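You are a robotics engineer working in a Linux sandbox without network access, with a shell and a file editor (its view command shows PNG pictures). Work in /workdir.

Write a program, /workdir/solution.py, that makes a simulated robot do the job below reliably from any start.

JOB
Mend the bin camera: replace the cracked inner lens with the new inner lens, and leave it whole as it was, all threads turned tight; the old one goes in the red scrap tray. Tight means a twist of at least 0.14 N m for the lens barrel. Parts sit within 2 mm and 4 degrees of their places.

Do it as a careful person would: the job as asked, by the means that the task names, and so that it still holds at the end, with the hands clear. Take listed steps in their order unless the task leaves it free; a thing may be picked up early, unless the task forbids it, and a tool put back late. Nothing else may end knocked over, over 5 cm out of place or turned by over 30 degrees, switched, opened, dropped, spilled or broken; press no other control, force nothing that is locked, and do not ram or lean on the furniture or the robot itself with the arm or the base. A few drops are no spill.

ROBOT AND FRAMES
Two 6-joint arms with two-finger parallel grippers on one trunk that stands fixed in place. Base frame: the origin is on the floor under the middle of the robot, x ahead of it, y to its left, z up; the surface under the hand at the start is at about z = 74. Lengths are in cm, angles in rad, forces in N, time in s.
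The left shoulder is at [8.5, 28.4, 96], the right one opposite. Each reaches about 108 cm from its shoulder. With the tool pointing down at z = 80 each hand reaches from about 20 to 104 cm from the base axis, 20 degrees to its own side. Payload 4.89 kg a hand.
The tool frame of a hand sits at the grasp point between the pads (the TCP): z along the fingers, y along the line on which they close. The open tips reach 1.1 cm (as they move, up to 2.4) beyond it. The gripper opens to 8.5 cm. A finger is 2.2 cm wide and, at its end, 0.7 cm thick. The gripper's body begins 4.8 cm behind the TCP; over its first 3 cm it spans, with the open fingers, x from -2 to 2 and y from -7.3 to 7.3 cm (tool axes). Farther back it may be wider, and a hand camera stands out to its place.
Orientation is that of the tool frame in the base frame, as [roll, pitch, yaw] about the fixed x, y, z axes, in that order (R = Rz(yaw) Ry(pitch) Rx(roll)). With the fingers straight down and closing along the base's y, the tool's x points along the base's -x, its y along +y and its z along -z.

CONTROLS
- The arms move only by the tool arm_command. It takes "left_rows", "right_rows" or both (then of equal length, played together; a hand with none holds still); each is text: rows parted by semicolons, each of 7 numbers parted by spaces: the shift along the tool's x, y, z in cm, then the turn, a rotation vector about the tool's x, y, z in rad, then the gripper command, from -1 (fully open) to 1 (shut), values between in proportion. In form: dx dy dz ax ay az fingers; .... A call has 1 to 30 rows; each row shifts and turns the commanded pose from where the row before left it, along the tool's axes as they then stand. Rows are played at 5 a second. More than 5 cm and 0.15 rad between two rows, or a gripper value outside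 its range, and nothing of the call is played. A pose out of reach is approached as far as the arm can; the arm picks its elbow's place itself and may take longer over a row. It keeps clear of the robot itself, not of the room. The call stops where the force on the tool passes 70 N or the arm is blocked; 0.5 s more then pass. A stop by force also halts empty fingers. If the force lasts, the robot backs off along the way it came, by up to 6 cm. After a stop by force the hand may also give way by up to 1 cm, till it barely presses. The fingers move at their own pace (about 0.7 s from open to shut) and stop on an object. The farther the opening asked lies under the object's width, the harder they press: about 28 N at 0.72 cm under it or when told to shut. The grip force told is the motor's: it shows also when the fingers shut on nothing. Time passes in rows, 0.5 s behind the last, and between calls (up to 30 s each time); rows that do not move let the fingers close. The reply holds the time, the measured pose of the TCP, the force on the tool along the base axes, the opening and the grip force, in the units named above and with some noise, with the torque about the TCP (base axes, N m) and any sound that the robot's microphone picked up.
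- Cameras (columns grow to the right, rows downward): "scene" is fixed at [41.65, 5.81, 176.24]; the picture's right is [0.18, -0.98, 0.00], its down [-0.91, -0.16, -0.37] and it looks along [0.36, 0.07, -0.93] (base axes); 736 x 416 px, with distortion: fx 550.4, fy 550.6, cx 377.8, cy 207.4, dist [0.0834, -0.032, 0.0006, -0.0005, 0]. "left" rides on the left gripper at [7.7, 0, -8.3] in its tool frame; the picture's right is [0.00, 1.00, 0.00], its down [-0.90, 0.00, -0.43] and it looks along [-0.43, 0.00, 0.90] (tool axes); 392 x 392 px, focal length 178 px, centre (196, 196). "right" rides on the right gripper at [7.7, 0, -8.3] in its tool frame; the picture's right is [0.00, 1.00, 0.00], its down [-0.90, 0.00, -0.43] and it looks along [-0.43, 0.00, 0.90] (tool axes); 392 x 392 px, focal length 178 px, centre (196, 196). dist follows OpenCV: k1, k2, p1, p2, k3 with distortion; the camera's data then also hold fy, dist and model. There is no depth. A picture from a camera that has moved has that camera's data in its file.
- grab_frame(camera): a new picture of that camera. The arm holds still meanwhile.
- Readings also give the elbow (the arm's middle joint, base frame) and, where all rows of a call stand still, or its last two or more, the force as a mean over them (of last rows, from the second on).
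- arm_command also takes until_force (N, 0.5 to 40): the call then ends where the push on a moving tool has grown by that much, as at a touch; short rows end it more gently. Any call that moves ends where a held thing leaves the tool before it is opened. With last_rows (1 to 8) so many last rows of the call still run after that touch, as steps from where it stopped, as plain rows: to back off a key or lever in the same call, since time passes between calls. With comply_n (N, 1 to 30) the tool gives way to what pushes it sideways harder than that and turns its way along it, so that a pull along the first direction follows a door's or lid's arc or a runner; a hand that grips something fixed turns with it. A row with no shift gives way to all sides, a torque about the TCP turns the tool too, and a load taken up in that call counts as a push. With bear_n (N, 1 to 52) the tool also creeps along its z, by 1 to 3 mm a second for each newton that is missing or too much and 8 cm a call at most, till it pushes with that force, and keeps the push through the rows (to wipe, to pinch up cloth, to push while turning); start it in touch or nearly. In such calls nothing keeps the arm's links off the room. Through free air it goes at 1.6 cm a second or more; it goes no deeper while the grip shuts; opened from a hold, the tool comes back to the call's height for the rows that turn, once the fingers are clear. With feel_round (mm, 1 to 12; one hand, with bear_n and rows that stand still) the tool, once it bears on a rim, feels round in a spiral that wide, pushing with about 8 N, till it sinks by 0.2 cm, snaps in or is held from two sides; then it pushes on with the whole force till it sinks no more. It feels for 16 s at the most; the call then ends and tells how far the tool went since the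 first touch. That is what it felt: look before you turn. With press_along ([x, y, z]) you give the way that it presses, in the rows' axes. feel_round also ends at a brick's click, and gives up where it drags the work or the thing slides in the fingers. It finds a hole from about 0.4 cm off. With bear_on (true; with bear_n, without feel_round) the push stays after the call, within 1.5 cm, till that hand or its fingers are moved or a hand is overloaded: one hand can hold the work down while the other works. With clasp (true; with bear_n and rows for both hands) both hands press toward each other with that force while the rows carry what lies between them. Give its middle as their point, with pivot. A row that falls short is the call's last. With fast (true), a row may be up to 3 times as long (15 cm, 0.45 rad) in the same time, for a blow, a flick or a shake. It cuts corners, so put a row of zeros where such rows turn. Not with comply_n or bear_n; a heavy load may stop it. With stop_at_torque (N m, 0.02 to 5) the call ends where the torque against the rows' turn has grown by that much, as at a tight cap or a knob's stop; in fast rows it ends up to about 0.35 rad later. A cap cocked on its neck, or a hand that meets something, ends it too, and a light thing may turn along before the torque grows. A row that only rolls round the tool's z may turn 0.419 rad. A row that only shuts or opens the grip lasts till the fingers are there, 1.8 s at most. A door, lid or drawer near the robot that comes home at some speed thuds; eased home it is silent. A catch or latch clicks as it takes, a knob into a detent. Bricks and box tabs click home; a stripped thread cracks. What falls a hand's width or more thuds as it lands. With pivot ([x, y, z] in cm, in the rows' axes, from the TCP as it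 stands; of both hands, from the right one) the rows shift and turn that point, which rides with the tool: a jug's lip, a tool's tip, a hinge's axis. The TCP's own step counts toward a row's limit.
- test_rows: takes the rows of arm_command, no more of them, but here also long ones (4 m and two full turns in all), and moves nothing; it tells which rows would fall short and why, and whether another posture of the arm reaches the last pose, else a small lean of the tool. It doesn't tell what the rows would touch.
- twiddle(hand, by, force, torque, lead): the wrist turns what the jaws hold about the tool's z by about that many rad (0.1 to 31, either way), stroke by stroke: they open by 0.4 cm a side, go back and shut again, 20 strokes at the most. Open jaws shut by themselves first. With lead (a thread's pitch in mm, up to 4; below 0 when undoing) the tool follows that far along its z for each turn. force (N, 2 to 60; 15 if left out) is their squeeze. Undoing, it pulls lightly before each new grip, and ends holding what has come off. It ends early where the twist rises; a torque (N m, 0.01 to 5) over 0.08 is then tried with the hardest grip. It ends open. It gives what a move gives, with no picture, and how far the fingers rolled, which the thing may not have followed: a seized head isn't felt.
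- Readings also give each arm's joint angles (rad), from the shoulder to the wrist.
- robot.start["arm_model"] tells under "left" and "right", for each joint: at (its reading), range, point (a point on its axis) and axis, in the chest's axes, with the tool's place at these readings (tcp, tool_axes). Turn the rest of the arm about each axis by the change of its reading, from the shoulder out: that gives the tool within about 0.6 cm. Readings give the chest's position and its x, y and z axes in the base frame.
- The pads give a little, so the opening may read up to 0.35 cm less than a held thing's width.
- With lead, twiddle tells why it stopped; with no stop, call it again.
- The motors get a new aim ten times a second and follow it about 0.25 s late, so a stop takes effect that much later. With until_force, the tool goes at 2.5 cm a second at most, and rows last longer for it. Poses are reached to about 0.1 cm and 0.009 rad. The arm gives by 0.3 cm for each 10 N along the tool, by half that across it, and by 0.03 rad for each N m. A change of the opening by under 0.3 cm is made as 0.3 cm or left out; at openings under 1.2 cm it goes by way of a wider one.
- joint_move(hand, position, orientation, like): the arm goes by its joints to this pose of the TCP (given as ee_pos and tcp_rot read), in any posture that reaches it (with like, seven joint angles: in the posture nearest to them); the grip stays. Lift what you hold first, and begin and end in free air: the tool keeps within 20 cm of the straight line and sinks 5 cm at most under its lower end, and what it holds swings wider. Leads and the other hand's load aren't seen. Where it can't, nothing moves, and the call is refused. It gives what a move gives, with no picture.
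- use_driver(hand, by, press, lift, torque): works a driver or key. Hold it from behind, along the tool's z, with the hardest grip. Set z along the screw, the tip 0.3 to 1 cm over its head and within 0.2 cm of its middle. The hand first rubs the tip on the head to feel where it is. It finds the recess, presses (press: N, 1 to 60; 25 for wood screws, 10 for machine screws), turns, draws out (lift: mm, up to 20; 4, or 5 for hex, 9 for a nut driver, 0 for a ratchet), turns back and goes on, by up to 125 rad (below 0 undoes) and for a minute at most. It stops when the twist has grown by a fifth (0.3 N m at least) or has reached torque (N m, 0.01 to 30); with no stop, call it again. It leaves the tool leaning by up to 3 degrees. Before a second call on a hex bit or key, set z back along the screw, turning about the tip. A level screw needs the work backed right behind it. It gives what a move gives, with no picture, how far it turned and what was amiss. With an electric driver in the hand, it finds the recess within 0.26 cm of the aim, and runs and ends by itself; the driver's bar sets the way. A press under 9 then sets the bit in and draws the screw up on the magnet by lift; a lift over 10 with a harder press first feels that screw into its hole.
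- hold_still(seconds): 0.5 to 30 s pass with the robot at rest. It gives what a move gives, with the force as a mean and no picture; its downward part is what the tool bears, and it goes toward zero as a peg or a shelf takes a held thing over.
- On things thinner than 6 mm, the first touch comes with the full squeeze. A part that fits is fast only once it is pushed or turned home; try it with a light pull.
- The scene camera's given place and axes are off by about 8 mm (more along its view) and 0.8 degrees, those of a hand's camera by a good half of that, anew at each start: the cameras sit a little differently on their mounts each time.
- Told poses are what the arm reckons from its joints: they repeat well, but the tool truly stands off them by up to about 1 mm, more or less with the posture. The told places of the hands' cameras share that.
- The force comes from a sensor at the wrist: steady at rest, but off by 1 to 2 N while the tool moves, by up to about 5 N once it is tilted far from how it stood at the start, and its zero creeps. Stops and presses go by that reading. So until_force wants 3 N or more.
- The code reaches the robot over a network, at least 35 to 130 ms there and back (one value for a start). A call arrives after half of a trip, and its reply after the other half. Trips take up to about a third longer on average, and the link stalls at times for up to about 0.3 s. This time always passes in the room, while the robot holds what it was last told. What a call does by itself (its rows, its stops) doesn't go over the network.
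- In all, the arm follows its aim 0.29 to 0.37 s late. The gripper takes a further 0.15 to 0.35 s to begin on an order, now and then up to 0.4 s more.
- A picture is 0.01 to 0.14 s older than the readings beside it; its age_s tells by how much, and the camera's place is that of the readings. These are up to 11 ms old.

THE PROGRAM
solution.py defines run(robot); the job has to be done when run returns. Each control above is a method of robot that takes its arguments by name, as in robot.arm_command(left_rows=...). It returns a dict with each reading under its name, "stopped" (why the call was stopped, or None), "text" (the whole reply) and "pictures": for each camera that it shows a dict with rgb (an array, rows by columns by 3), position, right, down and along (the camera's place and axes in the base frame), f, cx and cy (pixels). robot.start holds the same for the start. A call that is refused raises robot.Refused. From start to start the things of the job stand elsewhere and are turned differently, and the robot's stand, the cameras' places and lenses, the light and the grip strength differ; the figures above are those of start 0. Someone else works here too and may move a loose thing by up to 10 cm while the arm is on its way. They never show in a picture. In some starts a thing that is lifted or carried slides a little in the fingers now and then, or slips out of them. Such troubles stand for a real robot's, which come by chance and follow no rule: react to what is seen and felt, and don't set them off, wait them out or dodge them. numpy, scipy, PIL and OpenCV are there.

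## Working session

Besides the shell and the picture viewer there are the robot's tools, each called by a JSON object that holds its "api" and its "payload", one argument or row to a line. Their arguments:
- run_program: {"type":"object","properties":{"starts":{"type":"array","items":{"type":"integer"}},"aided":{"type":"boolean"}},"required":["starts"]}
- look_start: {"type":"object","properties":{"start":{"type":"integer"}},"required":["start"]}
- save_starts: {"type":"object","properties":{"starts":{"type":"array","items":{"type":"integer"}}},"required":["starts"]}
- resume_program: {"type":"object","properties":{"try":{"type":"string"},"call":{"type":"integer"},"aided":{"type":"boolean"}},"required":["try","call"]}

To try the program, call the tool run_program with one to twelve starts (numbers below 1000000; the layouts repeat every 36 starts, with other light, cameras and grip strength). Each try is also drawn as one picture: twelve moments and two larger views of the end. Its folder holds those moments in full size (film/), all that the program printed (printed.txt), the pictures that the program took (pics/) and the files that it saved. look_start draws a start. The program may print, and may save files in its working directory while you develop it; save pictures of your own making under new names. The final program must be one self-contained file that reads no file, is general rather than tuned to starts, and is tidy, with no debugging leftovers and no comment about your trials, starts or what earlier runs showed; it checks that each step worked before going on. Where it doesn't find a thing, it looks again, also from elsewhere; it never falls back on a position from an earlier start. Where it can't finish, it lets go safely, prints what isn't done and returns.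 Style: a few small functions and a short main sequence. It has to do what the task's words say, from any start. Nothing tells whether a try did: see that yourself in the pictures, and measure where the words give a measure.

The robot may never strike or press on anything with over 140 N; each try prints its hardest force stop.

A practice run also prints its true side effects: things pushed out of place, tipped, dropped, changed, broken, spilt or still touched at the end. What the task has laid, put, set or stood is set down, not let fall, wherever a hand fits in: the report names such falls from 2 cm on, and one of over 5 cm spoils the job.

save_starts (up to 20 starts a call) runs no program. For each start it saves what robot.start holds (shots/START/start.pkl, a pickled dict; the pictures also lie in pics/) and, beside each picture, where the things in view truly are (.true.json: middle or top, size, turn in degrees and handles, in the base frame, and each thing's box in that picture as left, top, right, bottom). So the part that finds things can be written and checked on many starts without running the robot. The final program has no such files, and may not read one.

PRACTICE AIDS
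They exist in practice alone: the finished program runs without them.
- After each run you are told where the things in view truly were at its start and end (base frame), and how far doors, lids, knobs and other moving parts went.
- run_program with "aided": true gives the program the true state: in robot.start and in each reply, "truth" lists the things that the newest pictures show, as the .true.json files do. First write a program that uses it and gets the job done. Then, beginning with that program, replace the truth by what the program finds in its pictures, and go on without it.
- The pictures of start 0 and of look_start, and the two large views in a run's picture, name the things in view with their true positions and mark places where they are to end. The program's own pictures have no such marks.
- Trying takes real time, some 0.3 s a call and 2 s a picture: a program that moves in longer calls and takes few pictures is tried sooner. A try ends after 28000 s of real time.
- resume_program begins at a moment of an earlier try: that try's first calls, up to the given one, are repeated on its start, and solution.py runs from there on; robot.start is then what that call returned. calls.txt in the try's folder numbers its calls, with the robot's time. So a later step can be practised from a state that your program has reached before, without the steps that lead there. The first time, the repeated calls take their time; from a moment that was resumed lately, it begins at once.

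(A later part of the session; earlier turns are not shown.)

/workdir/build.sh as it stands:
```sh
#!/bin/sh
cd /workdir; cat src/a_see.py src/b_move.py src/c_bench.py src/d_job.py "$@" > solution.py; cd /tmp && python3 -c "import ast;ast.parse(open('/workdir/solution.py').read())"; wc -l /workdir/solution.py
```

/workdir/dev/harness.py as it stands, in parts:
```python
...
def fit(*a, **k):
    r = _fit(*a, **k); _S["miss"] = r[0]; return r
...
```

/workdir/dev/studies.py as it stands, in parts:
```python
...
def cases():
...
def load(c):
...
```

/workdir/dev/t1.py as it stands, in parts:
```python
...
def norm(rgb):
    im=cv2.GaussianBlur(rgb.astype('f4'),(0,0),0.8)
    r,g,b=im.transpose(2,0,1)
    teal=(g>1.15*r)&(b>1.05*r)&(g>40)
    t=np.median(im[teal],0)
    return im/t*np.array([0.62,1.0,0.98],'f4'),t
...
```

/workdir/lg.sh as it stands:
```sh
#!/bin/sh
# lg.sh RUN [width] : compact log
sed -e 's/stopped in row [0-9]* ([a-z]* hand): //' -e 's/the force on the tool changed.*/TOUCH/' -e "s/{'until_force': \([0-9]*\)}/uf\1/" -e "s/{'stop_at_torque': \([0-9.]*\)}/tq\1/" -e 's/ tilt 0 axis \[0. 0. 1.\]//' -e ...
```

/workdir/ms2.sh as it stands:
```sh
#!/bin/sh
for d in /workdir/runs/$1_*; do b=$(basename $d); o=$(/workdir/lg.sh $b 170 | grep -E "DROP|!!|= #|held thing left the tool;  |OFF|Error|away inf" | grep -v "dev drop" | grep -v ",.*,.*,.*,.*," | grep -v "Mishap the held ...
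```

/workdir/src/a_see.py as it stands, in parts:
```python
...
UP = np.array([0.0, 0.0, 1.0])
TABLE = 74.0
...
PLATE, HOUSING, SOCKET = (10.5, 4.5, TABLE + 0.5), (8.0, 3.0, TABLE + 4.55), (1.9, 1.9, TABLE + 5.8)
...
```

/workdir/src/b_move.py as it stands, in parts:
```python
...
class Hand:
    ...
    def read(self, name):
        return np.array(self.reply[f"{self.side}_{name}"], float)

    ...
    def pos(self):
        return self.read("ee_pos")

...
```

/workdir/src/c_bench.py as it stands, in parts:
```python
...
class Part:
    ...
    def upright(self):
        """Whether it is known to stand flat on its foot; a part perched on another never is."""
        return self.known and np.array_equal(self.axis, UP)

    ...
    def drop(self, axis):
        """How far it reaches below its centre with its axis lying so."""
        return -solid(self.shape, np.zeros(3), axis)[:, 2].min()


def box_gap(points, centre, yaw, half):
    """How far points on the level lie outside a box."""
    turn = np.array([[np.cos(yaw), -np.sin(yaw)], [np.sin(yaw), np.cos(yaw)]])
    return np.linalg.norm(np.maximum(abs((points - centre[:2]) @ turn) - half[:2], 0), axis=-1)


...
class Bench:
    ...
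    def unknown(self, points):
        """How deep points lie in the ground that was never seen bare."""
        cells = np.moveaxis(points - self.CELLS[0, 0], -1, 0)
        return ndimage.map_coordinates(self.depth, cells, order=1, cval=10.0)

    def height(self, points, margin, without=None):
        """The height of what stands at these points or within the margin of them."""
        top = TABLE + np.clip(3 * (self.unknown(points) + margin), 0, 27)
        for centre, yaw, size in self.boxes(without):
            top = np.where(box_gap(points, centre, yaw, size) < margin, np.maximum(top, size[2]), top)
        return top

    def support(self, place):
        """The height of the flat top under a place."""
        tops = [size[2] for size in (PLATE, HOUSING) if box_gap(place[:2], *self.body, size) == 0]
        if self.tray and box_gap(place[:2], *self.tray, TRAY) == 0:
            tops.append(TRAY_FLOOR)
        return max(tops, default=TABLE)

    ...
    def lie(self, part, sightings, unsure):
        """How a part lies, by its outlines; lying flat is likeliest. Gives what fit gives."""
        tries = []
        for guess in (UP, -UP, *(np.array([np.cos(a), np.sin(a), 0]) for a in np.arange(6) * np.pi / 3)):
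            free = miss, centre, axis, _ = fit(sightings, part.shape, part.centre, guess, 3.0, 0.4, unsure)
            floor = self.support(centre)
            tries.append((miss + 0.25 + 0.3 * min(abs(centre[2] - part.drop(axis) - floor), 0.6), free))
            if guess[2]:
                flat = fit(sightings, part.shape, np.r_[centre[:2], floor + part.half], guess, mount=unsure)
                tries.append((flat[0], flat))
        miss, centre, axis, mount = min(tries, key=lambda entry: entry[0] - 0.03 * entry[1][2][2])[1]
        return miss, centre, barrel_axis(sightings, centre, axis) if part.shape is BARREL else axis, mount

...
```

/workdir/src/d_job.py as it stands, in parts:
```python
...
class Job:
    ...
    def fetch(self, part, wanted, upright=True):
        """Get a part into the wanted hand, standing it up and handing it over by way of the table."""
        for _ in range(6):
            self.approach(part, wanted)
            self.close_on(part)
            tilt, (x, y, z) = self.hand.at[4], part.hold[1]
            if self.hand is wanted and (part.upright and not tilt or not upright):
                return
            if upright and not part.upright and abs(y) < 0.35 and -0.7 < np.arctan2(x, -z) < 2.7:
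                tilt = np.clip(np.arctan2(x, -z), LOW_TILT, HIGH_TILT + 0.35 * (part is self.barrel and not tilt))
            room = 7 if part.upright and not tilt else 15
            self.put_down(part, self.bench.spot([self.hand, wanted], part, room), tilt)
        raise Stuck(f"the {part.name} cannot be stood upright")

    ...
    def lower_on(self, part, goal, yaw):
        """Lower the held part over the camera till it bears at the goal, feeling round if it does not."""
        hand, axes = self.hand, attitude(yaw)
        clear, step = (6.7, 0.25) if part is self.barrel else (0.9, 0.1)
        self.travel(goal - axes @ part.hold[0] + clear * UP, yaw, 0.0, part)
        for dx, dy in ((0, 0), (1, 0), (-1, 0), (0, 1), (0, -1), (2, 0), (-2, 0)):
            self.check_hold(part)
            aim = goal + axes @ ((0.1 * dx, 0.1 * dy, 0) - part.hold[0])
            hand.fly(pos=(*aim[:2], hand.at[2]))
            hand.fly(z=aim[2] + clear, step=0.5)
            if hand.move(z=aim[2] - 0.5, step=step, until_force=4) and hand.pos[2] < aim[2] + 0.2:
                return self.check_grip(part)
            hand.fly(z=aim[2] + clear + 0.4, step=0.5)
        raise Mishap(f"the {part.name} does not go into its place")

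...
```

```bash
cd /workdir && cp -r src src_v3 && python3 - <<'EOF'
import re
p='src/c_bench.py'; s=open(p).read()
old='''        """How a part lies, by its outlines; lying flat is likeliest. Gives what fit gives."""
        tries = []
        for guess in (UP, -UP, *(np.array([np.cos(a), np.sin(a), 0]) for a in np.arange(6) * np.pi / 3)):
            free = miss, centre, axis, _ = fit(sightings, part.shape, part.centre, guess, 3.0, 0.4, unsure)
            floor = self.support(centre)
            tries.append((miss + 0.25 + 0.3 * min(abs(centre[2] - part.drop(axis) - floor), 0.6), free))
            if guess[2]:
                flat = fit(sightings, part.shape, np.r_[centre[:2], floor + part.half], guess, mount=unsure)
                tries.append((flat[0], flat))
'''
new='''        """How a part lies, by its outlines; with nothing to lean on, flat is likeliest. Gives what fit gives."""
        tries = []
        for guess in (UP, -UP, *(np.array([np.cos(a), np.sin(a), 0]) for a in np.arange(6) * np.pi / 3)):
            free = miss, centre, axis, _ = fit(sightings, part.shape, part.centre, guess, 3.0, 0.4, unsure)
            tries.append((miss + 0.25 + 0.3 * min(abs(centre[2] - part.drop(axis) - self.support(centre)), 0.6), free))
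            if guess[2] and self.height(centre[None, :2], part.radius + 1.3, part)[0] == TABLE:
                flat = fit(sightings, part.shape, np.r_[centre[:2], TABLE + part.half], guess, mount=unsure)
                tries.append((flat[0], flat))
'''
assert old in s; s=s.replace(old,new)
old='''        """Whether it is known to stand flat on its foot; a part perched on another never is."""'''
new='''        """Whether it is known to stand flat on its foot; a part that may lean on something never is."""'''
assert old in s; s=s.replace(old,new)
open(p,'w').write(s)
p='src/d_job.py'; s=open(p).read()
s=s.replace("hand.pos[2] < aim[2] + 0.2:","hand.pos[2] < aim[2] + 0.15:")
s=s.replace('''by way of the table."""
        for _ in range(6):''','''by way of the table."""
        for _ in range(8):''')
open(p,'w').write(s)
EOF
diff -r src src_v3; cat > dev/studies3.py <<'EOF'
import sys; sys.path.insert(0,'dev')
from studies import *
def two(c):
    try: r=load(c)
    except Exception as e: return None
    if not r: return None
    job,part,s,t=r; b=job.bench
    if len(s)<2: return None
    h=b.height(part.centre[None,:2],part.radius+1.3,part)[0]
    return c,t['tilt'],t['centre'][2],box_gap(part.centre[:2],*b.body,PLATE),h,b.unknown(part.centre[None,:2])[0]
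if __name__=='__main__':
    cs=cases()
    with Pool(2) as p: R=p.map(two,cs)
    for r in R:
        if r and r[1] in (0,180) and r[2]<75 and r[4]!=TABLE: print(r)
EOF
OMP_NUM_THREADS=1 timeout 550 python3 dev/studies3.py | cut -c1-150
```

```text
diff -r src/c_bench.py src_v3/c_bench.py
19c19
<         """Whether it is known to stand flat on its foot; a part that may lean on something never is."""
---
>         """Whether it is known to stand flat on its foot; a part perched on another never is."""
111c111
<         """How a part lies, by its outlines; with nothing to lean on, flat is likeliest. Gives what fit gives."""
---
>         """How a part lies, by its outlines; lying flat is likeliest. Gives what fit gives."""
115,117c115,118
<             tries.append((miss + 0.25 + 0.3 * min(abs(centre[2] - part.drop(axis) - self.support(centre)), 0.6), free))
<             if guess[2] and self.height(centre[None, :2], part.radius + 1.3, part)[0] == TABLE:
<                 flat = fit(sightings, part.shape, np.r_[centre[:2], TABLE + part.half], guess, mount=unsure)
---
>             floor = self.support(centre)
>             tries.append((miss + 0.25 + 0.3 * min(abs(centre[2] - part.drop(axis) - floor), 0.6), free))
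>             if guess[2]:
>                 flat = fit(sightings, part.shape, np.r_[centre[:2], floor + part.half], guess, mount=unsure)
diff -r src/d_job.py src_v3/d_job.py
309c309
<         for _ in range(8):
---
>         for _ in range(6):
336c336
<             if hand.move(z=aim[2] - 0.5, step=step, until_force=4) and hand.pos[2] < aim[2] + 0.15:
---
>             if hand.move(z=aim[2] - 0.5, step=step, until_force=4) and hand.pos[2] < aim[2] + 0.2:
(('019_start11', 83, 'cracked lens'), 0, 74.9, np.float64(15.284732939245924), np.float64(75.775), np.float64(-19.599999999999994))
(('019_start11', 95, 'cracked lens'), 0, 74.9, np.float64(15.284732939245924), np.float64(75.775), np.float64(-19.599999999999994))
(('019_start9', 33, 'outer lens'), 180, 74.9, np.float64(6.020594824535451), np.float64(80.75), np.float64(-26.275835063993423))
(('021_start11', 75, 'iris ring'), 0, 74.9, np.float64(1.9591464596307349), np.float64(74.5), np.float64(-19.183040441539127))
(('021_start11', 86, 'iris ring'), 0, 74.9, np.float64(1.9591464596307349), np.float64(74.5), np.float64(-19.183040441539127))
(('021_start11', 95, 'iris ring'), 0, 74.9, np.float64(1.9591464596307349), np.float64(74.5), np.float64(-19.183040441539127))
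(('021_start11', 104, 'iris ring'), 0, 74.9, np.float64(1.9591464596307349), np.float64(74.5), np.float64(-19.209301884245633))
(('021_start11', 113, 'iris ring'), 0, 74.9, np.float64(1.9591464596307349), np.float64(74.5), np.float64(-19.183040441539127))
(('021_start11', 124, 'iris ring'), 0, 74.9, np.float64(1.9591464596307349), np.float64(74.5), np.float64(-19.183040441539127))
(('021_start11', 133, 'iris ring'), 0, 74.9, np.float64(1.9591464596307349), np.float64(74.5), np.float64(-19.183040441539127))
(('021_start11', 142, 'iris ring'), 0, 74.9, np.float64(1.9591464596307349), np.float64(74.5), np.float64(-19.183040441539127))
(('021_start11', 151, 'iris ring'), 0, 74.9, np.float64(1.9591464596307349), np.float64(74.5), np.float64(-19.183040441539127))
(('021_start11', 162, 'iris ring'), 0, 74.9, np.float64(1.9591464596307349), np.float64(74.5), np.float64(-19.183040441539127))
(('021_start11', 171, 'iris ring'), 0, 74.9, np.float64(1.9591464596307349), np.float64(74.5), np.float64(-19.183040441539127))
(('021_start11', 180, 'iris ring'), 0, 74.9, np.float64(1.9591464596307349), np.float64(74.5), np.float64(-19.183040441539127))
(('021_start11', 189, 'iris ring'), 0, 74.9, np.float64(1.9591464596307349), np.float64(74.5), np.float64(-19.183040441539127))
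(('021_start11', 200, 'iris ring'), 0, 74.9, np.float64(1.9591464596307349), np.float64(74.5), np.float64(-19.183040441539127))
(('021_start11', 209, 'iris ring'), 0, 74.9, np.float64(1.9591464596307349), np.float64(74.5), np.float64(-19.183040441539127))
(('021_start11', 218, 'iris ring'), 0, 74.9, np.float64(1.9591464596307349), np.float64(74.5), np.float64(-19.183040441539127))
(('021_start11', 227, 'iris ring'), 0, 74.9, np.float64(1.9591464596307349), np.float64(74.5), np.float64(-19.183040441539127))
(('021_start11', 238, 'iris ring'), 0, 74.9, np.float64(1.9591464596307349), np.float64(74.5), np.float64(-19.183040441539127))
(('021_start11', 247, 'iris ring'), 0, 74.9, np.float64(1.9591464596307349), np.float64(74.5), np.float64(-19.183040441539127))
(('021_start11', 256, 'iris ring'), 0, 74.9, np.float64(1.9591464596307349), np.float64(74.5), np.float64(-19.183040441539127))
(('021_start11', 265, 'iris ring'), 0, 74.9, np.float64(1.9591464596307349), np.float64(74.5), np.float64(-19.183040441539127))
(('021_start11', 276, 'iris ring'), 0, 74.9, np.float64(1.9591464596307349), np.float64(74.5), np.float64(-19.183040441539127))
(('021_start29', 43, 'cracked lens'), 0, 74.9, np.float64(22.957393536588775), np.float64(75.775), np.float64(-11.899999999999999))
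(('021_start31', 21, 'light filter'), 0, 74.9, np.float64(3.7545274453126964), np.float64(80.75), np.float64(-20.299999999999997))
(('022_start13', 37, 'cracked lens'), 0, 74.9, np.float64(15.532744739661684), np.float64(77.0), np.float64(-13.487415036786876))
(('022_start30', 66, 'iris ring'), 0, 74.9, np.float64(3.2878374817280447), np.float64(80.75), np.float64(-17.713359273214373))
(('022_start31', 56, 'iris ring'), 0, 74.9, np.float64(2.906070024809795), np.float64(74.5), np.float64(-20.67004042592009))
(('024_start1021', 58, 'light filter'), 0, 74.9, np.float64(2.90519490643317), np.float64(74.5), np.float64(-16.10585630565396))
```

```bash
cd /workdir && ./build.sh dev/harness.py
```

```text
1127 /workdir/solution.py
```

{"api": "run_program", "payload": {
  "starts": [1025,1032,1033,1034,1035,1036,1037,1038,1039,1040,1041,1042],
  "aided": true
}}

```text
start 1025: the program ran to its end; ended at 713 s after 366 calls; force stops 0; side effects: none; picture: runs/025_start1025/film.png
truly, at the start (base frame, cm): inner lens middle [74.8, 26.1, 74.9], turned 151.0 degrees; light filter middle [72.5, 10.0, 84.1], turned -90.0 degrees; lens barrel middle [72.5, 10.0, 82.0], turned -90.0 degrees; red scrap tray top [75.5, -25.0, 74.4], turned 90.0 degrees; scrap tray middle [75.5, -25.0, 75.5], turned -90.0 degrees
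truly, at the end (base frame, cm): light filter middle [72.5, 10.0, 84.1], turned 116.0 degrees; lens barrel middle [72.5, 10.0, 82.0], turned 122.0 degrees; cracked inner lens middle [75.4, -25.0, 75.3], turned -169.0 degrees; red scrap tray top [75.5, -25.0, 74.4], turned 90.0 degrees
The new lens is fitted, the barrel is tight and the cracked lens is in the tray.

start 1032: the program ran to its end; ended at 580 s after 314 calls; force stops 0; side effects: none; picture: runs/025_start1032/film.png
truly, at the start (base frame, cm): inner lens middle [82.4, 11.9, 74.9], turned -158.0 degrees; light filter middle [87.5, -5.0, 84.1], turned -90.0 degrees; lens barrel middle [87.5, -5.0, 82.0], turned -90.0 degrees; red scrap tray top [90.5, -40.0, 74.4], turned 90.0 degrees; scrap tray middle [90.5, -40.0, 75.5], turned -90.0 degrees
truly, at the end (base frame, cm): inner lens middle [87.5, -4.9, 80.2], turned -161.0 degrees; light filter middle [87.5, -5.0, 84.1], turned -44.0 degrees; lens barrel middle [87.5, -5.0, 82.0], turned 120.0 degrees; cracked inner lens middle [90.5, -40.0, 75.3], turned -112.0 degrees; red scrap tray top [90.5, -40.0, 74.4], turned 90.0 degrees
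The new lens is fitted, the barrel is tight and the cracked lens is in the tray.

start 1033: the program ran to its end; ended at 581 s after 314 calls; force stops 0; side effects: none; picture: runs/025_start1033/film.png
truly, at the start (base frame, cm): inner lens middle [76.0, 23.2, 74.9], turned 19.0 degrees; light filter middle [77.5, 0.0, 84.1], turned -90.0 degrees; lens barrel middle [77.5, 0.0, 82.0], turned -90.0 degrees; red scrap tray top [80.5, -35.0, 74.4], turned 90.0 degrees
truly, at the end (base frame, cm): inner lens middle [77.5, 0.0, 80.2], turned 0.0 degrees; light filter middle [77.5, 0.0, 84.1], turned 83.0 degrees; lens barrel middle [77.5, 0.0, 82.0], turned 124.0 degrees; cracked inner lens middle [80.4, -34.9, 75.3], turned -115.0 degrees; red scrap tray top [80.5, -35.0, 74.4], turned 90.0 degrees
The new lens is fitted, the barrel is tight and the cracked lens is in the tray.

start 1034: the program ran to its end; ended at 584 s after 316 calls; force stops 0; side effects: none; picture: runs/025_start1034/film.png
truly, at the start (base frame, cm): inner lens middle [93.3, 19.1, 74.9], turned 126.0 degrees; light filter middle [87.5, 5.0, 84.1], turned -90.0 degrees; lens barrel middle [87.5, 5.0, 82.0], turned -90.0 degrees; red scrap tray top [90.5, -30.0, 74.4], turned 90.0 degrees
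truly, at the end (base frame, cm): light filter middle [87.5, 5.0, 84.1], turned 97.0 degrees; lens barrel middle [87.5, 5.0, 82.0], turned 124.0 degrees; cracked inner lens middle [90.3, -29.9, 75.3], turned -123.0 degrees; red scrap tray top [90.5, -30.0, 74.4], turned 90.0 degrees
The new lens is fitted, the barrel is tight and the cracked lens is in the tray.

start 1035: the program ran to its end; ended at 590 s after 323 calls; force stops 0; side effects: none; picture: runs/025_start1035/film.png
truly, at the start (base frame, cm): inner lens middle [87.0, 4.3, 74.9], turned 77.0 degrees; light filter middle [77.5, 0.0, 84.1], turned -90.0 degrees; lens barrel middle [77.5, 0.0, 82.0], turned -90.0 degrees; red scrap tray top [80.5, -35.0, 74.4], turned 90.0 degrees
truly, at the end (base frame, cm): inner lens middle [77.5, 0.0, 80.2], turned 16.0 degrees; outer lens middle [77.5, 0.0, 82.8], turned -100.0 degrees; light filter middle [77.5, 0.0, 84.1], turned -61.0 degrees; lens barrel middle [77.5, 0.0, 82.0], turned 126.0 degrees; cracked inner lens middle [80.5, -35.1, 75.3], turned -115.0 degrees; red scrap tray top [80.5, -35.0, 74.4], turned 90.0 degrees
The new lens is fitted, the barrel is tight and the cracked lens is in the tray.

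start 1036: the program ran to its end; ended at 514 s after 282 calls; force stops 0; side effects: none; picture: runs/025_start1036/film.png
truly, at the start (base frame, cm): inner lens middle [76.1, 12.3, 74.9], turned 55.0 degrees; light filter middle [87.5, -5.0, 84.1], turned -90.0 degrees; lens barrel middle [87.5, -5.0, 82.0], turned -90.0 degrees; red scrap tray top [90.5, -40.0, 74.4], turned 90.0 degrees
truly, at the end (base frame, cm): inner lens middle [87.5, -5.0, 80.2], turned 30.0 degrees; light filter middle [87.5, -5.0, 84.1], turned -38.0 degrees; lens barrel middle [87.5, -5.0, 82.0], turned 125.0 degrees; cracked inner lens middle [90.3, -40.0, 75.3], turned -113.0 degrees; red scrap tray top [90.5, -40.0, 74.4], turned 90.0 degrees
The new lens is fitted, the barrel is tight and the cracked lens is in the tray.

start 1037: the program ran to its end; ended at 600 s after 321 calls; force stops 0; side effects: none; picture: runs/025_start1037/film.png
truly, at the start (base frame, cm): inner lens middle [76.5, 31.9, 74.9], turned 107.0 degrees; light filter middle [77.5, 15.0, 84.1], turned -90.0 degrees; lens barrel middle [77.5, 15.0, 82.0], turned -90.0 degrees; red scrap tray top [80.5, -20.0, 74.4], turned 90.0 degrees; scrap tray middle [80.5, -20.0, 75.5], turned -90.0 degrees
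truly, at the end (base frame, cm): light filter middle [77.5, 15.0, 84.1], turned 93.0 degrees; lens barrel middle [77.5, 15.0, 82.0], turned 119.0 degrees; cracked inner lens middle [80.5, -20.0, 75.3], turned 25.0 degrees; red scrap tray top [80.5, -20.0, 74.4], turned 90.0 degrees
The new lens is fitted, the barrel is tight and the cracked lens is in the tray.

start 1038: the program ran to its end; ended at 377 s after 165 calls; force stops 0; side effects: cm filter on the floor; picture: runs/025_start1038/film.png
truly, at the start (base frame, cm): inner lens middle [85.1, 39.0, 74.9], turned 66.0 degrees; light filter middle [87.5, 15.0, 84.1], turned -90.0 degrees; lens barrel middle [87.5, 15.0, 82.0], turned -90.0 degrees; red scrap tray top [90.5, -20.0, 74.4], turned 90.0 degrees; scrap tray middle [90.5, -20.0, 75.5], turned -90.0 degrees
truly, at the end (base frame, cm): inner lens middle [85.1, 39.0, 74.9], turned 66.0 degrees; iris ring middle [87.5, 15.0, 81.5], turned -90.0 degrees; outer lens middle [87.5, 15.0, 82.8], turned -90.0 degrees; light filter middle [21.0, 14.2, 1.8], turned 7.0 degrees; lens barrel middle [75.0, 15.0, 77.4], turned -20.0 degrees; cracked inner lens middle [87.5, 15.0, 80.2], turned -90.0 degrees; red scrap tray top [90.5, -20.0, 74.4], turned 90.0 degrees
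Stopped: the light filter is nowhere to be seen. Not done: taking off the rings; scrapping the cracked lens; fitting the new lens, the rings and the barrel.

start 1039: the program ran to its end; ended at 1171 s after 585 calls; force stops 0; side effects: none; picture: runs/025_start1039/film.png
truly, at the start (base frame, cm): inner lens middle [82.3, 27.5, 74.9], turned 140.0 degrees; light filter middle [87.5, 10.0, 84.1], turned -90.0 degrees; lens barrel middle [87.5, 10.0, 82.0], turned -90.0 degrees; red scrap tray top [90.5, -25.0, 74.4], turned 90.0 degrees
truly, at the end (base frame, cm): light filter middle [87.5, 10.0, 84.1], turned -77.0 degrees; lens barrel middle [87.5, 10.0, 82.0], turned 144.0 degrees; cracked inner lens middle [90.4, -25.2, 75.3], turned 150.0 degrees; red scrap tray top [90.5, -25.0, 74.4], turned 90.0 degrees
The new lens is fitted, the barrel is tight and the cracked lens is in the tray.

start 1040: the program ran to its end; ended at 660 s after 339 calls; force stops 0; side effects: none; picture: runs/025_start1040/film.png
truly, at the start (base frame, cm): inner lens middle [59.6, 34.1, 74.9], turned 159.0 degrees; light filter middle [72.5, 15.0, 84.1], turned -90.0 degrees; lens barrel middle [72.5, 15.0, 82.0], turned -90.0 degrees; red scrap tray top [75.5, -20.0, 74.4], turned 90.0 degrees; scrap tray middle [75.5, -20.0, 75.5], turned -90.0 degrees; leaflet middle [88.7, 15.6, 87.3], turned -93.0 degrees
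truly, at the end (base frame, cm): light filter middle [72.5, 15.0, 84.1], turned -130.0 degrees; lens barrel middle [72.5, 15.0, 82.0], turned -167.0 degrees; cracked inner lens middle [75.4, -20.1, 75.3], turned -113.0 degrees; red scrap tray top [75.5, -20.0, 74.4], turned 90.0 degrees
The new lens is fitted, the barrel is tight and the cracked lens is in the tray.

start 1041: the program ran to its end; ended at 966 s after 480 calls; force stops 0; side effects: none; picture: runs/025_start1041/film.png
truly, at the start (base frame, cm): inner lens middle [77.0, 23.6, 74.9], turned 170.0 degrees; light filter middle [87.5, -5.0, 84.1], turned -90.0 degrees; lens barrel middle [87.5, -5.0, 82.0], turned -90.0 degrees; red scrap tray top [90.5, -40.0, 74.4], turned 90.0 degrees; scrap tray middle [90.5, -40.0, 75.5], turned -90.0 degrees
truly, at the end (base frame, cm): inner lens middle [87.5, -5.0, 80.2], turned 135.0 degrees; light filter middle [87.5, -4.9, 84.1], turned 82.0 degrees; lens barrel middle [87.5, -5.0, 82.0], turned 122.0 degrees; cracked inner lens middle [90.0, -39.9, 75.3], turned -113.0 degrees; red scrap tray top [90.5, -40.0, 74.4], turned 90.0 degrees
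The new lens is fitted, the barrel is tight and the cracked lens is in the tray.

start 1042: the program ran to its end; ended at 609 s after 324 calls; force stops 0; side effects: none; picture: runs/025_start1042/film.png
truly, at the start (base frame, cm): inner lens middle [88.4, -0.1, 74.9], turned -92.0 degrees; light filter middle [77.5, -5.0, 84.1], turned -90.0 degrees; lens barrel middle [77.5, -5.0, 82.0], turned -90.0 degrees; red scrap tray top [80.5, -40.0, 74.4], turned 90.0 degrees; scrap tray middle [80.5, -40.0, 75.5], turned -90.0 degrees
truly, at the end (base frame, cm): inner lens middle [77.5, -5.0, 80.2], turned 6.0 degrees; light filter middle [77.5, -5.0, 84.1], turned -85.0 degrees; lens barrel middle [77.5, -5.0, 82.0], turned 128.0 degrees; cracked inner lens middle [80.4, -40.0, 75.3], turned -116.0 degrees; red scrap tray top [80.5, -40.0, 74.4], turned 90.0 degrees
The new lens is fitted, the barrel is tight and the cracked lens is in the tray.
```

```bash
cd /workdir; ./ms2.sh 025 30; ./lg.sh 025_start1038 | sed -n 18,70p
```

```text
== 025_start1025
  86 182.0 > l  [60.01, -0.05, 78.79] SLIP  
 111 235.1 = #21 miss 0.07  true [58.8 1.7 74.9] 
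 201 411.3 = #45 miss 0.08  true [78.6 -6.4 74.9] 
== 025_start1038
 161 365.8 !! Stuck the light filter is nowhere to be seen
== 025_start1039
  88 182.1 > l uf3 [74.99, -0.02, 78.76] SLIP  
 194 379.1 = #40 miss 0.04  true [74.3 1.8 74.9] tilt 0 axis [0.04 -0.05 1. ] 
 216 427.0 = #47 miss 0.14  true [78.6 19.1 74.9] tilt 0 axis [0.01 -0.02 1. ] 
 239 477.1 = #54 miss 0.17  true [78.6 19.1 74.9] tilt 0 axis [-0. -0.03 1. ] 
 271 548.6 = #61 miss 0.11  true [61. 14.1 74.9] 
 375 729.4 = #90 miss 0.04  true [74.3 1.8 74.9] 
 406 779.0 > l  [76.3, 9.99, 90.8] SLIP  
 430 824.3 = #105 miss 0.27  true [78.1 18. 76.3] tilt 90 axis [0.25 0.97 -0. ] 
 455 881.5 = #114 miss 0.27  true [78.1 18. 76.3] tilt 90 axis [0.25 0.97 -0.01] 
 489 954.9 = #121 miss 0.27  true [67.7 9.7 76.3] tilt 90 axis [-0.67 0.75 -0.01] 
 524 1032.4 = #128 miss 0.56  true [67.5 8.1 77.4] 
== 025_start1040
 251 457.4 see#57 lens barrel away inf miss 1.33  true [72.4 14.9 91.4] UNKNOWN
 251 457.4 !! Mishap the lens barrel has slid too far in the fingers
 275 508.3 = #64 miss 0.49  true [61.4 15.3 77.4] 
== 025_start1041
 126 253.4 = #25 miss 0.38  true [72.4 -9.6 74.9] tilt 180 axis [0.2 0.27 -0.94] 
 260 487.4 = #62 miss 0.40  true [72.4 -9.6 74.9] tilt 180 axis [0.21 0.27 -0.94] 
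 293 560.4 = #69 miss 0.11  true [71.1 -25. 74.9] tilt 180 axis [0. 0. -1.] 
 327 640.0 = #76 miss 0.52  true [70.7 -25.2 75.8] tilt 90 axis [-0.58 0.81 0.08] 
 382 770.1 = #90 miss 0.11  true [68.3 -32.2 74.9] 
== 025_start1042
 184 350.8 = #38 miss 0.19  true [60. -31.9 74.9] 
  55 123.2 set_aside l lens barrel
  55 123.2 put_down l lens barrel [75. 15.]
  59 136.4 > l uf3 [74.95, 14.94, 79.39] F [0.8, -0.2, 0.4] Mz 0.0 w 4.59 TOUCH
  61 138.2 see#7 lens barrel away 0.05 miss 0.13 err [0. -0.03 -0.05] true [75. 15. 77.4]
  62 140.0 take_off_rings l
  62 140.0 calibrate l light filter
  73 163.4 = #11 miss 0.11 err [-0.03 -0.03 0. ] true [87.5 15. 84.1] [-0.091, -0.137, -1.029, 0.002, -0.012, -0.004]
  73 163.4 set_aside l light filter
  73 163.4 approach l light filter left
  74 165.5 grasp [87.48 14.96 86.15] yaw-b 0.00 tilt 0.00
  77 168.5 see#12 light filter away 0.06 miss 0.04 err [-0.08 -0.04 0. ] true [87.5 15. 84.1]
  79 172.3 > l uf5 [87.41, 15.01, 86.16] F [0.1, -0.2, 0.3] Mz -0.01 w 6.39 
  80 172.3 see#13 light filter away 0.03 miss 0.12 err [-0.06 -0.02 0. ] true [87.5 15. 84.1]
  81 173.7 close_on l light filter
  83 175.6 see#14 light filter away 0.03 miss 0.17 err [-0.03 -0.03 0. ] true [87.5 15. 84.1]
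  83 175.6 put_down l light filter [75. 5.]
  85 180.7 > l  [74.97, 4.96, 88.45] F [0.0, -0.1, -0.5] Mz -0.02 w 0.0 the held thing left the tool; 
  85 180.7 !! Mishap the held thing left the tool; the commanded pose is now the measured one
  85 180.7 free_hand l
  87 183.8 > l  [75.0, 4.99, 88.44] F [-0.1, 0.1, 0.0] Mz -0.02 w 5.64 ['heard: thud, thud']
  89 186.7 take_stock l
  89 186.7 study l light filter
 161 365.8 !! Stuck the light filter is nowhere to be seen
 161 365.8 withdraw l
 161 365.8 free_hand l
 165 376.6 END real 215 {'inner lens': ([85.1, 39.0, 74.9], 0), 'iris ring': ([87.5, 15.0, 81.5], 0), 'outer lens': ([87.5, 15.0, 82.8], 0), 'lens barrel': ([75.0, 15.0, 
```

View /workdir/runs/025_start1038/film.png

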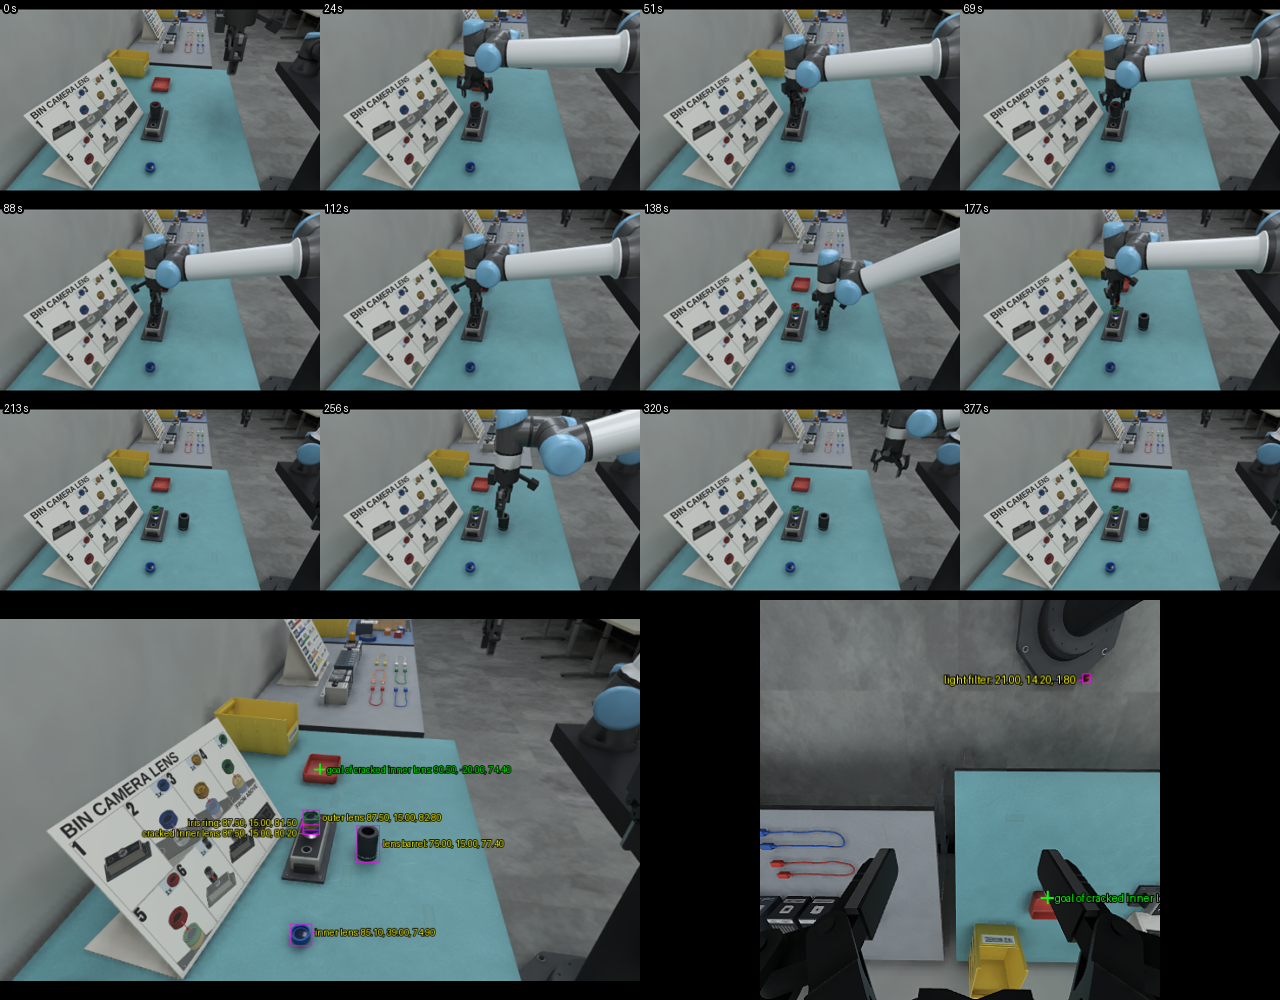

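```bash
cd /workdir && cat > dev/slips.py <<'EOF'
import re,glob,numpy as np
np.set_printoptions(precision=1,suppress=True,linewidth=200)
rows=[]
for f in sorted(glob.glob('runs/0[12]*/log.txt')):
    run=f.split('/')[1]
    L=open(f).read().split('\n'); last=None
    for i,l in enumerate(L):
        m=re.search(r'see#\d+ (.*?) away.*true \[(.*?)\]',l)
        if m: last=np.array(m.group(2).split(),float)
        m=re.search(r'(put_down|lower_on) [lr] (.*?) \[(.*?)\]',l)
        if m: what=m.group(1); name=m.group(2); goal=np.array(m.group(3).split(),float)[:2]; src=last
        if '> ' in l and 'left the tool' in l and 'Mishap' not in l:
            pos=np.array(re.search(r'\[(.*?)\]',l.split('}')[-1]).group(1).split(','),float)
            if any('CHAOS' in x.upper() for x in L[max(0,i-2):i+1]): continue
            end=None
            for k in L[i:i+60]:
                m=re.search(r'= #\d+ miss.*true \[(.*?)\] tilt (\d+)',k)
                if m: end=np.array(m.group(1).split(),float); tilt=int(m.group(2)); break
                if 'nowhere' in k: break
            if src is None: continue
            d=goal-src[:2]; d/=np.linalg.norm(d)+1e-9
            frac=np.linalg.norm(pos[:2]-src[:2]); rest=np.linalg.norm(pos[:2]-goal)
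            if end is None: rows.append((pos[2],f"{run:15s} {name:13s} z {pos[2]:.1f} gone {frac:4.1f} rest {rest:4.1f} LOST")); continue
            v=end[:2]-pos[:2]
            rows.append((pos[2],f"{run:15s} {name:13s} z {pos[2]:.1f} gone {frac:4.1f} rest {rest:4.1f} dist {np.linalg.norm(v):5.1f} along {v@d:5.1f} tilt {tilt} endz {end[2]}"))
for r in sorted(rows): print(r[1])
print(len(rows))
EOF
python3 dev/slips.py; cat dev/chaos.py
```

```text
# ======== dev: let parts fall on purpose, to practise the recovery ========
_C = dict(rng=None, left=3)
_plain = _Proxy.arm_command
def _chaos(s, **k):
    if _C["rng"] is None: _C["rng"] = np.random.default_rng(int(s.start["pictures"]["scene"]["rgb"].sum()) + _SEED)
    rng, job = _C["rng"], _S["job"]
    key = "left_rows" if "left_rows" in k else "right_rows"
    held = job and [p for p in job.bench.parts if p.hold is not None]
    rows = np.array([[float(v) for v in r.split()] for r in k[key].split(";")])
    if held and len(k) == 1 and _C["left"] and abs(job.hand.at[4]) < 0.01 and np.linalg.norm(rows[:, :2].sum(0)) > 4 and len(rows) < 30 and rng.random() < _P * (2 if held[0] is job.barrel else 1):
        _C["left"] -= 1
        n = int(rng.integers(1, min(len(rows), 14))); turns = int(rng.choice([0, 0, 1] if held[0] is job.barrel else [0, 3, 6]))
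        first_ = [*rows[:n], *[[0, 0, 0, 0, 0.13, 0, 1]] * turns]
        out = first_ + [[0, 0, 0, 0, 0, 0, -0.7]] * 4 + [[0, 0, 0, 0, -0.13, 0, -0.7]] * turns
        _log("DROP", held[0].name, "row", n, "of", len(rows), "tilt", turns * 0.13)
        fmt = lambda rs: ";".join(" ".join(f"{v:.6f}" for v in r) for r in rs)
        if len(out) > 30: _plain(s, **{key: fmt(first_)}); out = out[len(first_):]
        rep = _plain(s, **{key: fmt(out)}); rep["stopped"] = "dev drop"
        return rep
    return _plain(s, **k)
_Proxy.arm_command = _chaos
_P, _SEED, _BUDGET = 0.22, 2, 1000Traceback (most recent call last):
  File "/workdir/dev/slips.py", line 20, in <module>
    if src is None: continue
       ^^^
NameError: name 'src' is not defined
```

```bash
cd /workdir && sed -i "s/L=open(f).read().split('\\\\n'); last=None/L=open(f).read().split('\\\\n'); last=src=None/; s/'CHAOS'/'DROP'/" dev/slips.py && python3 dev/slips.py
```

```text
025_start1039   light filter  z 78.8 gone 16.0 rest  0.0 dist  17.0 along  -3.1 tilt 0 endz 74.9
025_start1025   light filter  z 78.8 gone 16.0 rest  0.1 dist   2.1 along  -0.1 tilt 0 endz 74.9
019_start11     iris ring     z 78.9 gone 18.1 rest  0.0 dist   0.8 along  -0.4 tilt 0 endz 74.9
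021_start34     cracked lens  z 79.7 gone 30.2 rest  0.5 dist   2.4 along   0.2 tilt 180 endz 74.9
019_start9      light filter  z 80.0 gone  1.3 rest  1.2 dist   0.5 along  -0.5 tilt 90 endz 75.8
017_start0      lens barrel   z 81.5 gone  1.4 rest  1.4 dist   0.6 along  -0.1 tilt 90 endz 76.3
022_start31     lens barrel   z 81.8 gone 18.3 rest  1.7 dist   1.5 along   0.1 tilt 90 endz 76.3
021_start9      new lens      z 82.8 gone  0.1 rest 22.9 dist   1.6 along  -0.1 tilt 0 endz 74.9
018_start0      lens barrel   z 83.4 gone 12.3 rest  0.1 dist   0.2 along  -0.0 tilt 0 endz 77.4
017_start3      lens barrel   z 83.4 gone 12.5 rest  0.0 dist   1.1 along  -0.6 tilt 0 endz 77.4
022_start31     light filter  z 83.4 gone  0.1 rest 12.4 dist   1.0 along  -0.3 tilt 0 endz 74.9
024_start1025   iris ring     z 83.6 gone  0.0 rest 19.3 dist   3.0 along  -2.5 tilt 90 endz 75.8
022_start34     outer lens    z 83.7 gone  0.0 rest 16.6 dist   0.3 along   0.2 tilt 0 endz 74.9
023_start1011   lens barrel   z 83.7 gone 16.2 rest  7.2 dist   1.9 along  -1.7 tilt 90 endz 76.3
022_start31     light filter  z 83.8 gone  0.1 rest 12.9 dist   0.9 along   0.3 tilt 0 endz 74.9
021_start9      outer lens    z 84.0 gone  0.0 rest 16.1 dist   5.5 along   2.7 tilt 180 endz 74.9
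017_start3      lens barrel   z 84.2 gone 12.3 rest  0.1 dist   0.9 along   0.3 tilt 0 endz 77.4
019_start9      new lens      z 84.4 gone  0.2 rest 29.7 dist   2.9 along   2.6 tilt 0 endz 74.9
024_start1024   new lens      z 84.4 gone  0.1 rest 19.3 dist   9.1 along  -8.3 tilt 180 endz 74.9
024_start1024   new lens      z 84.5 gone 15.4 rest  3.4 dist  10.5 along  -8.7 tilt 90 endz 75.8
024_start1025   new lens      z 84.6 gone  0.1 rest 16.2 dist   3.8 along   3.8 tilt 166 endz 75.3
022_start31     cracked lens  z 84.6 gone 21.6 rest  0.1 dist   3.7 along  -3.0 tilt 0 endz 74.9
024_start1024   new lens      z 85.0 gone  8.1 rest  2.0 dist   6.8 along  -6.8 tilt 0 endz 74.9
023_start1011   new lens      z 85.0 gone  0.0 rest 14.0 dist   3.1 along   2.6 tilt 0 endz 74.9
021_start31     cracked lens  z 85.2 gone 34.0 rest  0.7 dist   3.3 along   2.1 tilt 180 endz 74.9
018_start3      iris ring     z 85.5 gone  0.0 rest 22.3 dist   0.0 along  -0.0 tilt 0 endz 80.2
021_start31     cracked lens  z 85.6 gone 16.4 rest  6.0 dist   3.5 along   3.1 tilt 180 endz 74.9
024_start1021   light filter  z 85.9 gone  0.1 rest 15.1 dist   4.0 along   3.5 tilt 0 endz 74.9
022_start11     iris ring     z 86.0 gone  0.0 rest 21.1 dist  18.0 along   0.3 tilt 0 endz 74.9
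023_start1013   iris ring     z 86.0 gone 11.9 rest  3.4 dist   4.0 along  -3.9 tilt 24 endz 75.3
023_start1008   iris ring     z 86.6 gone  0.1 rest 15.9 dist  11.0 along   7.6 tilt 0 endz 77.4
017_start5      outer lens    z 86.8 gone 16.0 rest  0.0 LOST
019_start9      outer lens    z 87.0 gone  8.9 rest  7.0 dist   3.8 along   2.5 tilt 180 endz 74.9
025_start1041   outer lens    z 87.1 gone 10.8 rest  5.2 dist   6.9 along   3.8 tilt 180 endz 74.9
024_start1020   outer lens    z 87.1 gone  0.0 rest 22.3 dist   6.5 along   2.6 tilt 180 endz 74.9
024_start1027   outer lens    z 87.1 gone  0.1 rest 15.3 dist   3.0 along   0.8 tilt 0 endz 74.9
021_start28     cracked lens  z 87.9 gone 16.0 rest  0.1 dist   3.5 along   3.5 tilt 0 endz 74.9
024_start1024   cracked lens  z 87.9 gone 24.6 rest  0.1 dist   7.9 along   0.8 tilt 0 endz 74.9
023_start1016   iris ring     z 87.9 gone  0.1 rest 23.2 dist  20.5 along   4.3 tilt 90 endz 75.8
019_start11     cracked lens  z 88.0 gone 16.0 rest  9.7 dist   7.5 along   6.3 tilt 0 endz 74.9
023_start1013   iris ring     z 88.0 gone  0.1 rest 15.3 dist   0.4 along   0.3 tilt 15 endz 80.5
019_start9      light filter  z 88.0 gone 15.1 rest  0.9 dist  11.7 along   0.8 tilt 180 endz 74.9
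025_start1039   cracked lens  z 88.0 gone 15.8 rest 12.6 dist   2.4 along  -1.8 tilt 0 endz 74.9
023_start1016   iris ring     z 88.1 gone 23.9 rest 27.3 dist   4.3 along  -3.4 tilt 90 endz 75.8
025_start1025   iris ring     z 88.1 gone 28.9 rest 17.5 dist  13.0 along -12.5 tilt 0 endz 74.9
018_start32     light filter  z 88.1 gone  0.1 rest 21.5 dist   4.4 along   0.8 tilt 0 endz 74.9
021_start34     iris ring     z 88.1 gone 33.4 rest 49.7 dist  14.0 along  10.4 tilt 180 endz 74.9
025_start1038   light filter  z 88.5 gone 16.1 rest  0.1 LOST
020_start17     light filter  z 88.5 gone  0.1 rest 16.0 dist  17.8 along -17.8 tilt 0 endz 74.9
023_start1012   light filter  z 88.6 gone  0.1 rest 22.7 dist   7.4 along  -0.5 tilt 180 endz 74.9
022_start28     light filter  z 88.6 gone  5.5 rest  7.5 LOST
021_start29     light filter  z 88.7 gone 12.0 rest  3.9 dist  18.3 along  16.8 tilt 0 endz 74.9
025_start1039   lens barrel   z 90.8 gone  0.0 rest 11.2 dist   8.2 along   1.8 tilt 90 endz 76.3
021_start28     lens barrel   z 92.1 gone  3.1 rest  8.5 dist   7.1 along   0.6 tilt 90 endz 76.3
020_start22     lens barrel   z 92.4 gone  2.8 rest 17.1 dist   6.4 along  -6.4 tilt 0 endz 77.4
023_start1011   lens barrel   z 92.4 gone  5.3 rest  6.2 dist   8.5 along  -7.8 tilt 90 endz 76.3
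020_start22     lens barrel   z 92.4 gone  6.0 rest  5.5 dist  16.0 along -15.7 tilt 90 endz 76.3
020_start17     lens barrel   z 92.4 gone 11.3 rest  0.2 dist   5.1 along   4.9 tilt 90 endz 76.3
021_start34     lens barrel   z 92.4 gone 10.5 rest  2.0 dist   6.7 along   6.2 tilt 90 endz 76.3
023_start1015   lens barrel   z 92.5 gone  8.7 rest  2.8 dist  10.4 along   9.5 tilt 180 endz 77.4
025_start1040   lens barrel   z 94.0 gone 11.5 rest  0.1 dist   0.5 along  -0.4 tilt 0 endz 77.4
017_start0      lens barrel   z 94.4 gone 12.5 rest  0.0 dist   0.3 along   0.3 tilt 0 endz 77.4
62
```

```bash
cd /workdir && cat > dev/moved.py <<'EOF'
import re,glob,pickle,numpy as np
np.set_printoptions(precision=1,suppress=True,linewidth=200)
import sys
for d in sorted(glob.glob('runs/02[0345]*')):
    log=open(d+'/log.txt').read()
    prev={}; out=[]
    for f in sorted(glob.glob(d+'/[0-9]*.pkl')):
        r=pickle.load(open(f,'rb')); side=r['side']; st=r['state']
        for t in r.get('truth',[]):
            c=t.get('centre',t.get('top'))
            if c is None: continue
            c=np.array(c,float); n=t['name']
            if n in prev:
                p,pf=prev[n]
                if np.linalg.norm(c[:2]-p[:2])>1.0 and abs(c[2]-p[2])<0.15 and c[2]<78 or ('lens' not in n and 'ring' not in n and 'filter' not in n and np.linalg.norm(c-p)>0.5):
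                    out.append(f"   {n} {p}->{c} {pf} -> {f.split('/')[-1][:-4]}")
            prev[n]=(c,f.split('/')[-1][:-4])
    if out: print(d, 'slips',log.count('left the tool;  ')+log.count('left the tool; \n')); print('\n'.join(out))
EOF
python3 dev/moved.py | cut -c1-150
```

```text
runs/020_start17 slips 1
   light filter [60.  20.  74.9]->[45.7 30.5 74.9] 059_close_on-light -> 060_study-light
   leaflet [95.9  8.4 87.3]->[96.9  8.5 87.3] 060_study-light -> 061_study-light
   leaflet [96.9  8.5 87.3]->[98.9  9.6 87.3] 061_study-light -> 062_study-light
runs/020_start18 slips 0
   inner lens [88.7  8.2 74.9]->[65.1  4.9 74.9] 036_close_on-new -> 037_put_down-new
runs/020_start22 slips 1
   lens barrel [62.6  3.6 77.4]->[59.1  2.4 77.4] 083_close_on-lens -> 084_study-lens
runs/020_start23 slips 0
   inner lens [79.1 15.8 74.9]->[51.  -9.  74.9] 036_close_on-new -> 037_put_down-new
runs/020_start24 slips 0
   inner lens [82.4 11.9 74.9]->[66.   3.8 74.9] 036_close_on-new -> 037_put_down-new
runs/020_start25 slips 0
   inner lens [76.  23.2 74.9]->[55.9 -9.  74.9] 044_close_on-new -> 045_put_down-new
runs/020_start26 slips 0
   iris ring [71.9 -4.1 74.9]->[ 71.7 -10.3  74.9] 043_seat-new -> 044_approach-iris
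   iris ring [ 71.7 -10.3  74.9]->[ 71.6 -12.7  74.9] 044_approach-iris -> 045_approach-iris
runs/020_start27 slips 0
   inner lens [86.9  4.2 74.9]->[56.1 -9.  74.9] 036_close_on-new -> 037_put_down-new
runs/023_start1008 slips 1
   iris ring [66.1 26.1 74.9]->[75.1 30.7 74.9] 044_close_on-iris -> 045_study-lens
runs/023_start1011 slips 3
   inner lens [61.2 18.3 74.9]->[64.3 18.1 74.9] 038_close_on-new -> 039_study-new
runs/023_start1012 slips 1
   light filter [65.1 10.  74.9]->[61.4 14.7 74.9] 048_seat-outer -> 049_approach-light
   light filter [60.8 15.4 74.9]->[65.4 21.1 74.9] 053_close_on-light -> 054_study-light
runs/023_start1013 slips 2
   outer lens [60.   5.  74.9]->[54.8  6.3 74.9] 087_seat-iris -> 088_approach-outer
   outer lens [54.8  6.3 74.9]->[52.3  7.  74.9] 088_approach-outer -> 089_approach-outer
runs/024_start1020 slips 1
   outer lens [68.1 22.  74.9]->[65.2 16.2 74.9] 046_close_on-outer -> 047_study-outer
runs/024_start1021 slips 1
   light filter [61.1 15.  74.9]->[65.  14.2 74.9] 051_close_on-light -> 052_study-light
runs/024_start1024 slips 4
   cracked inner lens [ 72.1 -14.   74.9]->[65.4 -9.7 74.9] 034_close_on-cracked -> 035_study-cracked
   inner lens [85.5 24.1 74.9]->[88.4 32.8 74.9] 075_close_on-new -> 076_study-new
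runs/024_start1026 slips 0
   inner lens [88.7  8.2 74.9]->[ 62.  -24.   74.9] 036_close_on-new -> 037_put_down-new
runs/024_start1027 slips 1
   outer lens [66.  14.9 74.9]->[68.5 16.6 74.9] 046_close_on-outer -> 047_study-outer
runs/025_start1032 slips 0
   inner lens [82.4 11.9 74.9]->[72.1 14.  74.9] 036_close_on-new -> 037_put_down-new
runs/025_start1033 slips 0
   inner lens [76.  23.2 74.9]->[66.  19.1 74.9] 036_close_on-new -> 037_put_down-new
runs/025_start1035 slips 0
   inner lens [86.9  4.2 74.9]->[66.  19.1 74.9] 036_close_on-new -> 037_put_down-new
   inner lens [66.  19.1 74.9]->[70.9 17.  74.9] 037_put_down-new -> 038_approach-new
   inner lens [70.9 17.  74.9]->[73.5 15.9 74.9] 038_approach-new -> 039_approach-new
runs/025_start1039 slips 2
   cracked inner lens [67.  15.2 74.9]->[78.6 19.1 74.9] 033_close_on-cracked -> 034_study-light
   cracked inner lens [78.6 19.1 74.9]->[61.  14.1 74.9] 054_study-cracked -> 055_study-cracked
   lens barrel [78.1 18.  76.3]->[67.7  9.7 76.3] 114_study-lens -> 115_study-lens
runs/025_start1041 slips 0
   inner lens [77.  23.6 74.9]->[72.1 14.  74.9] 044_close_on-new -> 045_put_down-new
   outer lens [72.4 -9.6 74.9]->[ 71.1 -25.   74.9] 062_study-outer -> 063_study-outer
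   outer lens [ 71.1 -24.3  74.9]->[ 69.3 -29.3  74.9] 080_study-outer -> 081_study-outer
   outer lens [ 69.3 -29.3  74.9]->[ 68.3 -32.2  74.9] 081_study-outer -> 082_study-outer
runs/025_start1042 slips 0
   inner lens [88.4 -0.1 74.9]->[ 60.  -31.9  74.9] 031_approach-new -> 032_study-new
```

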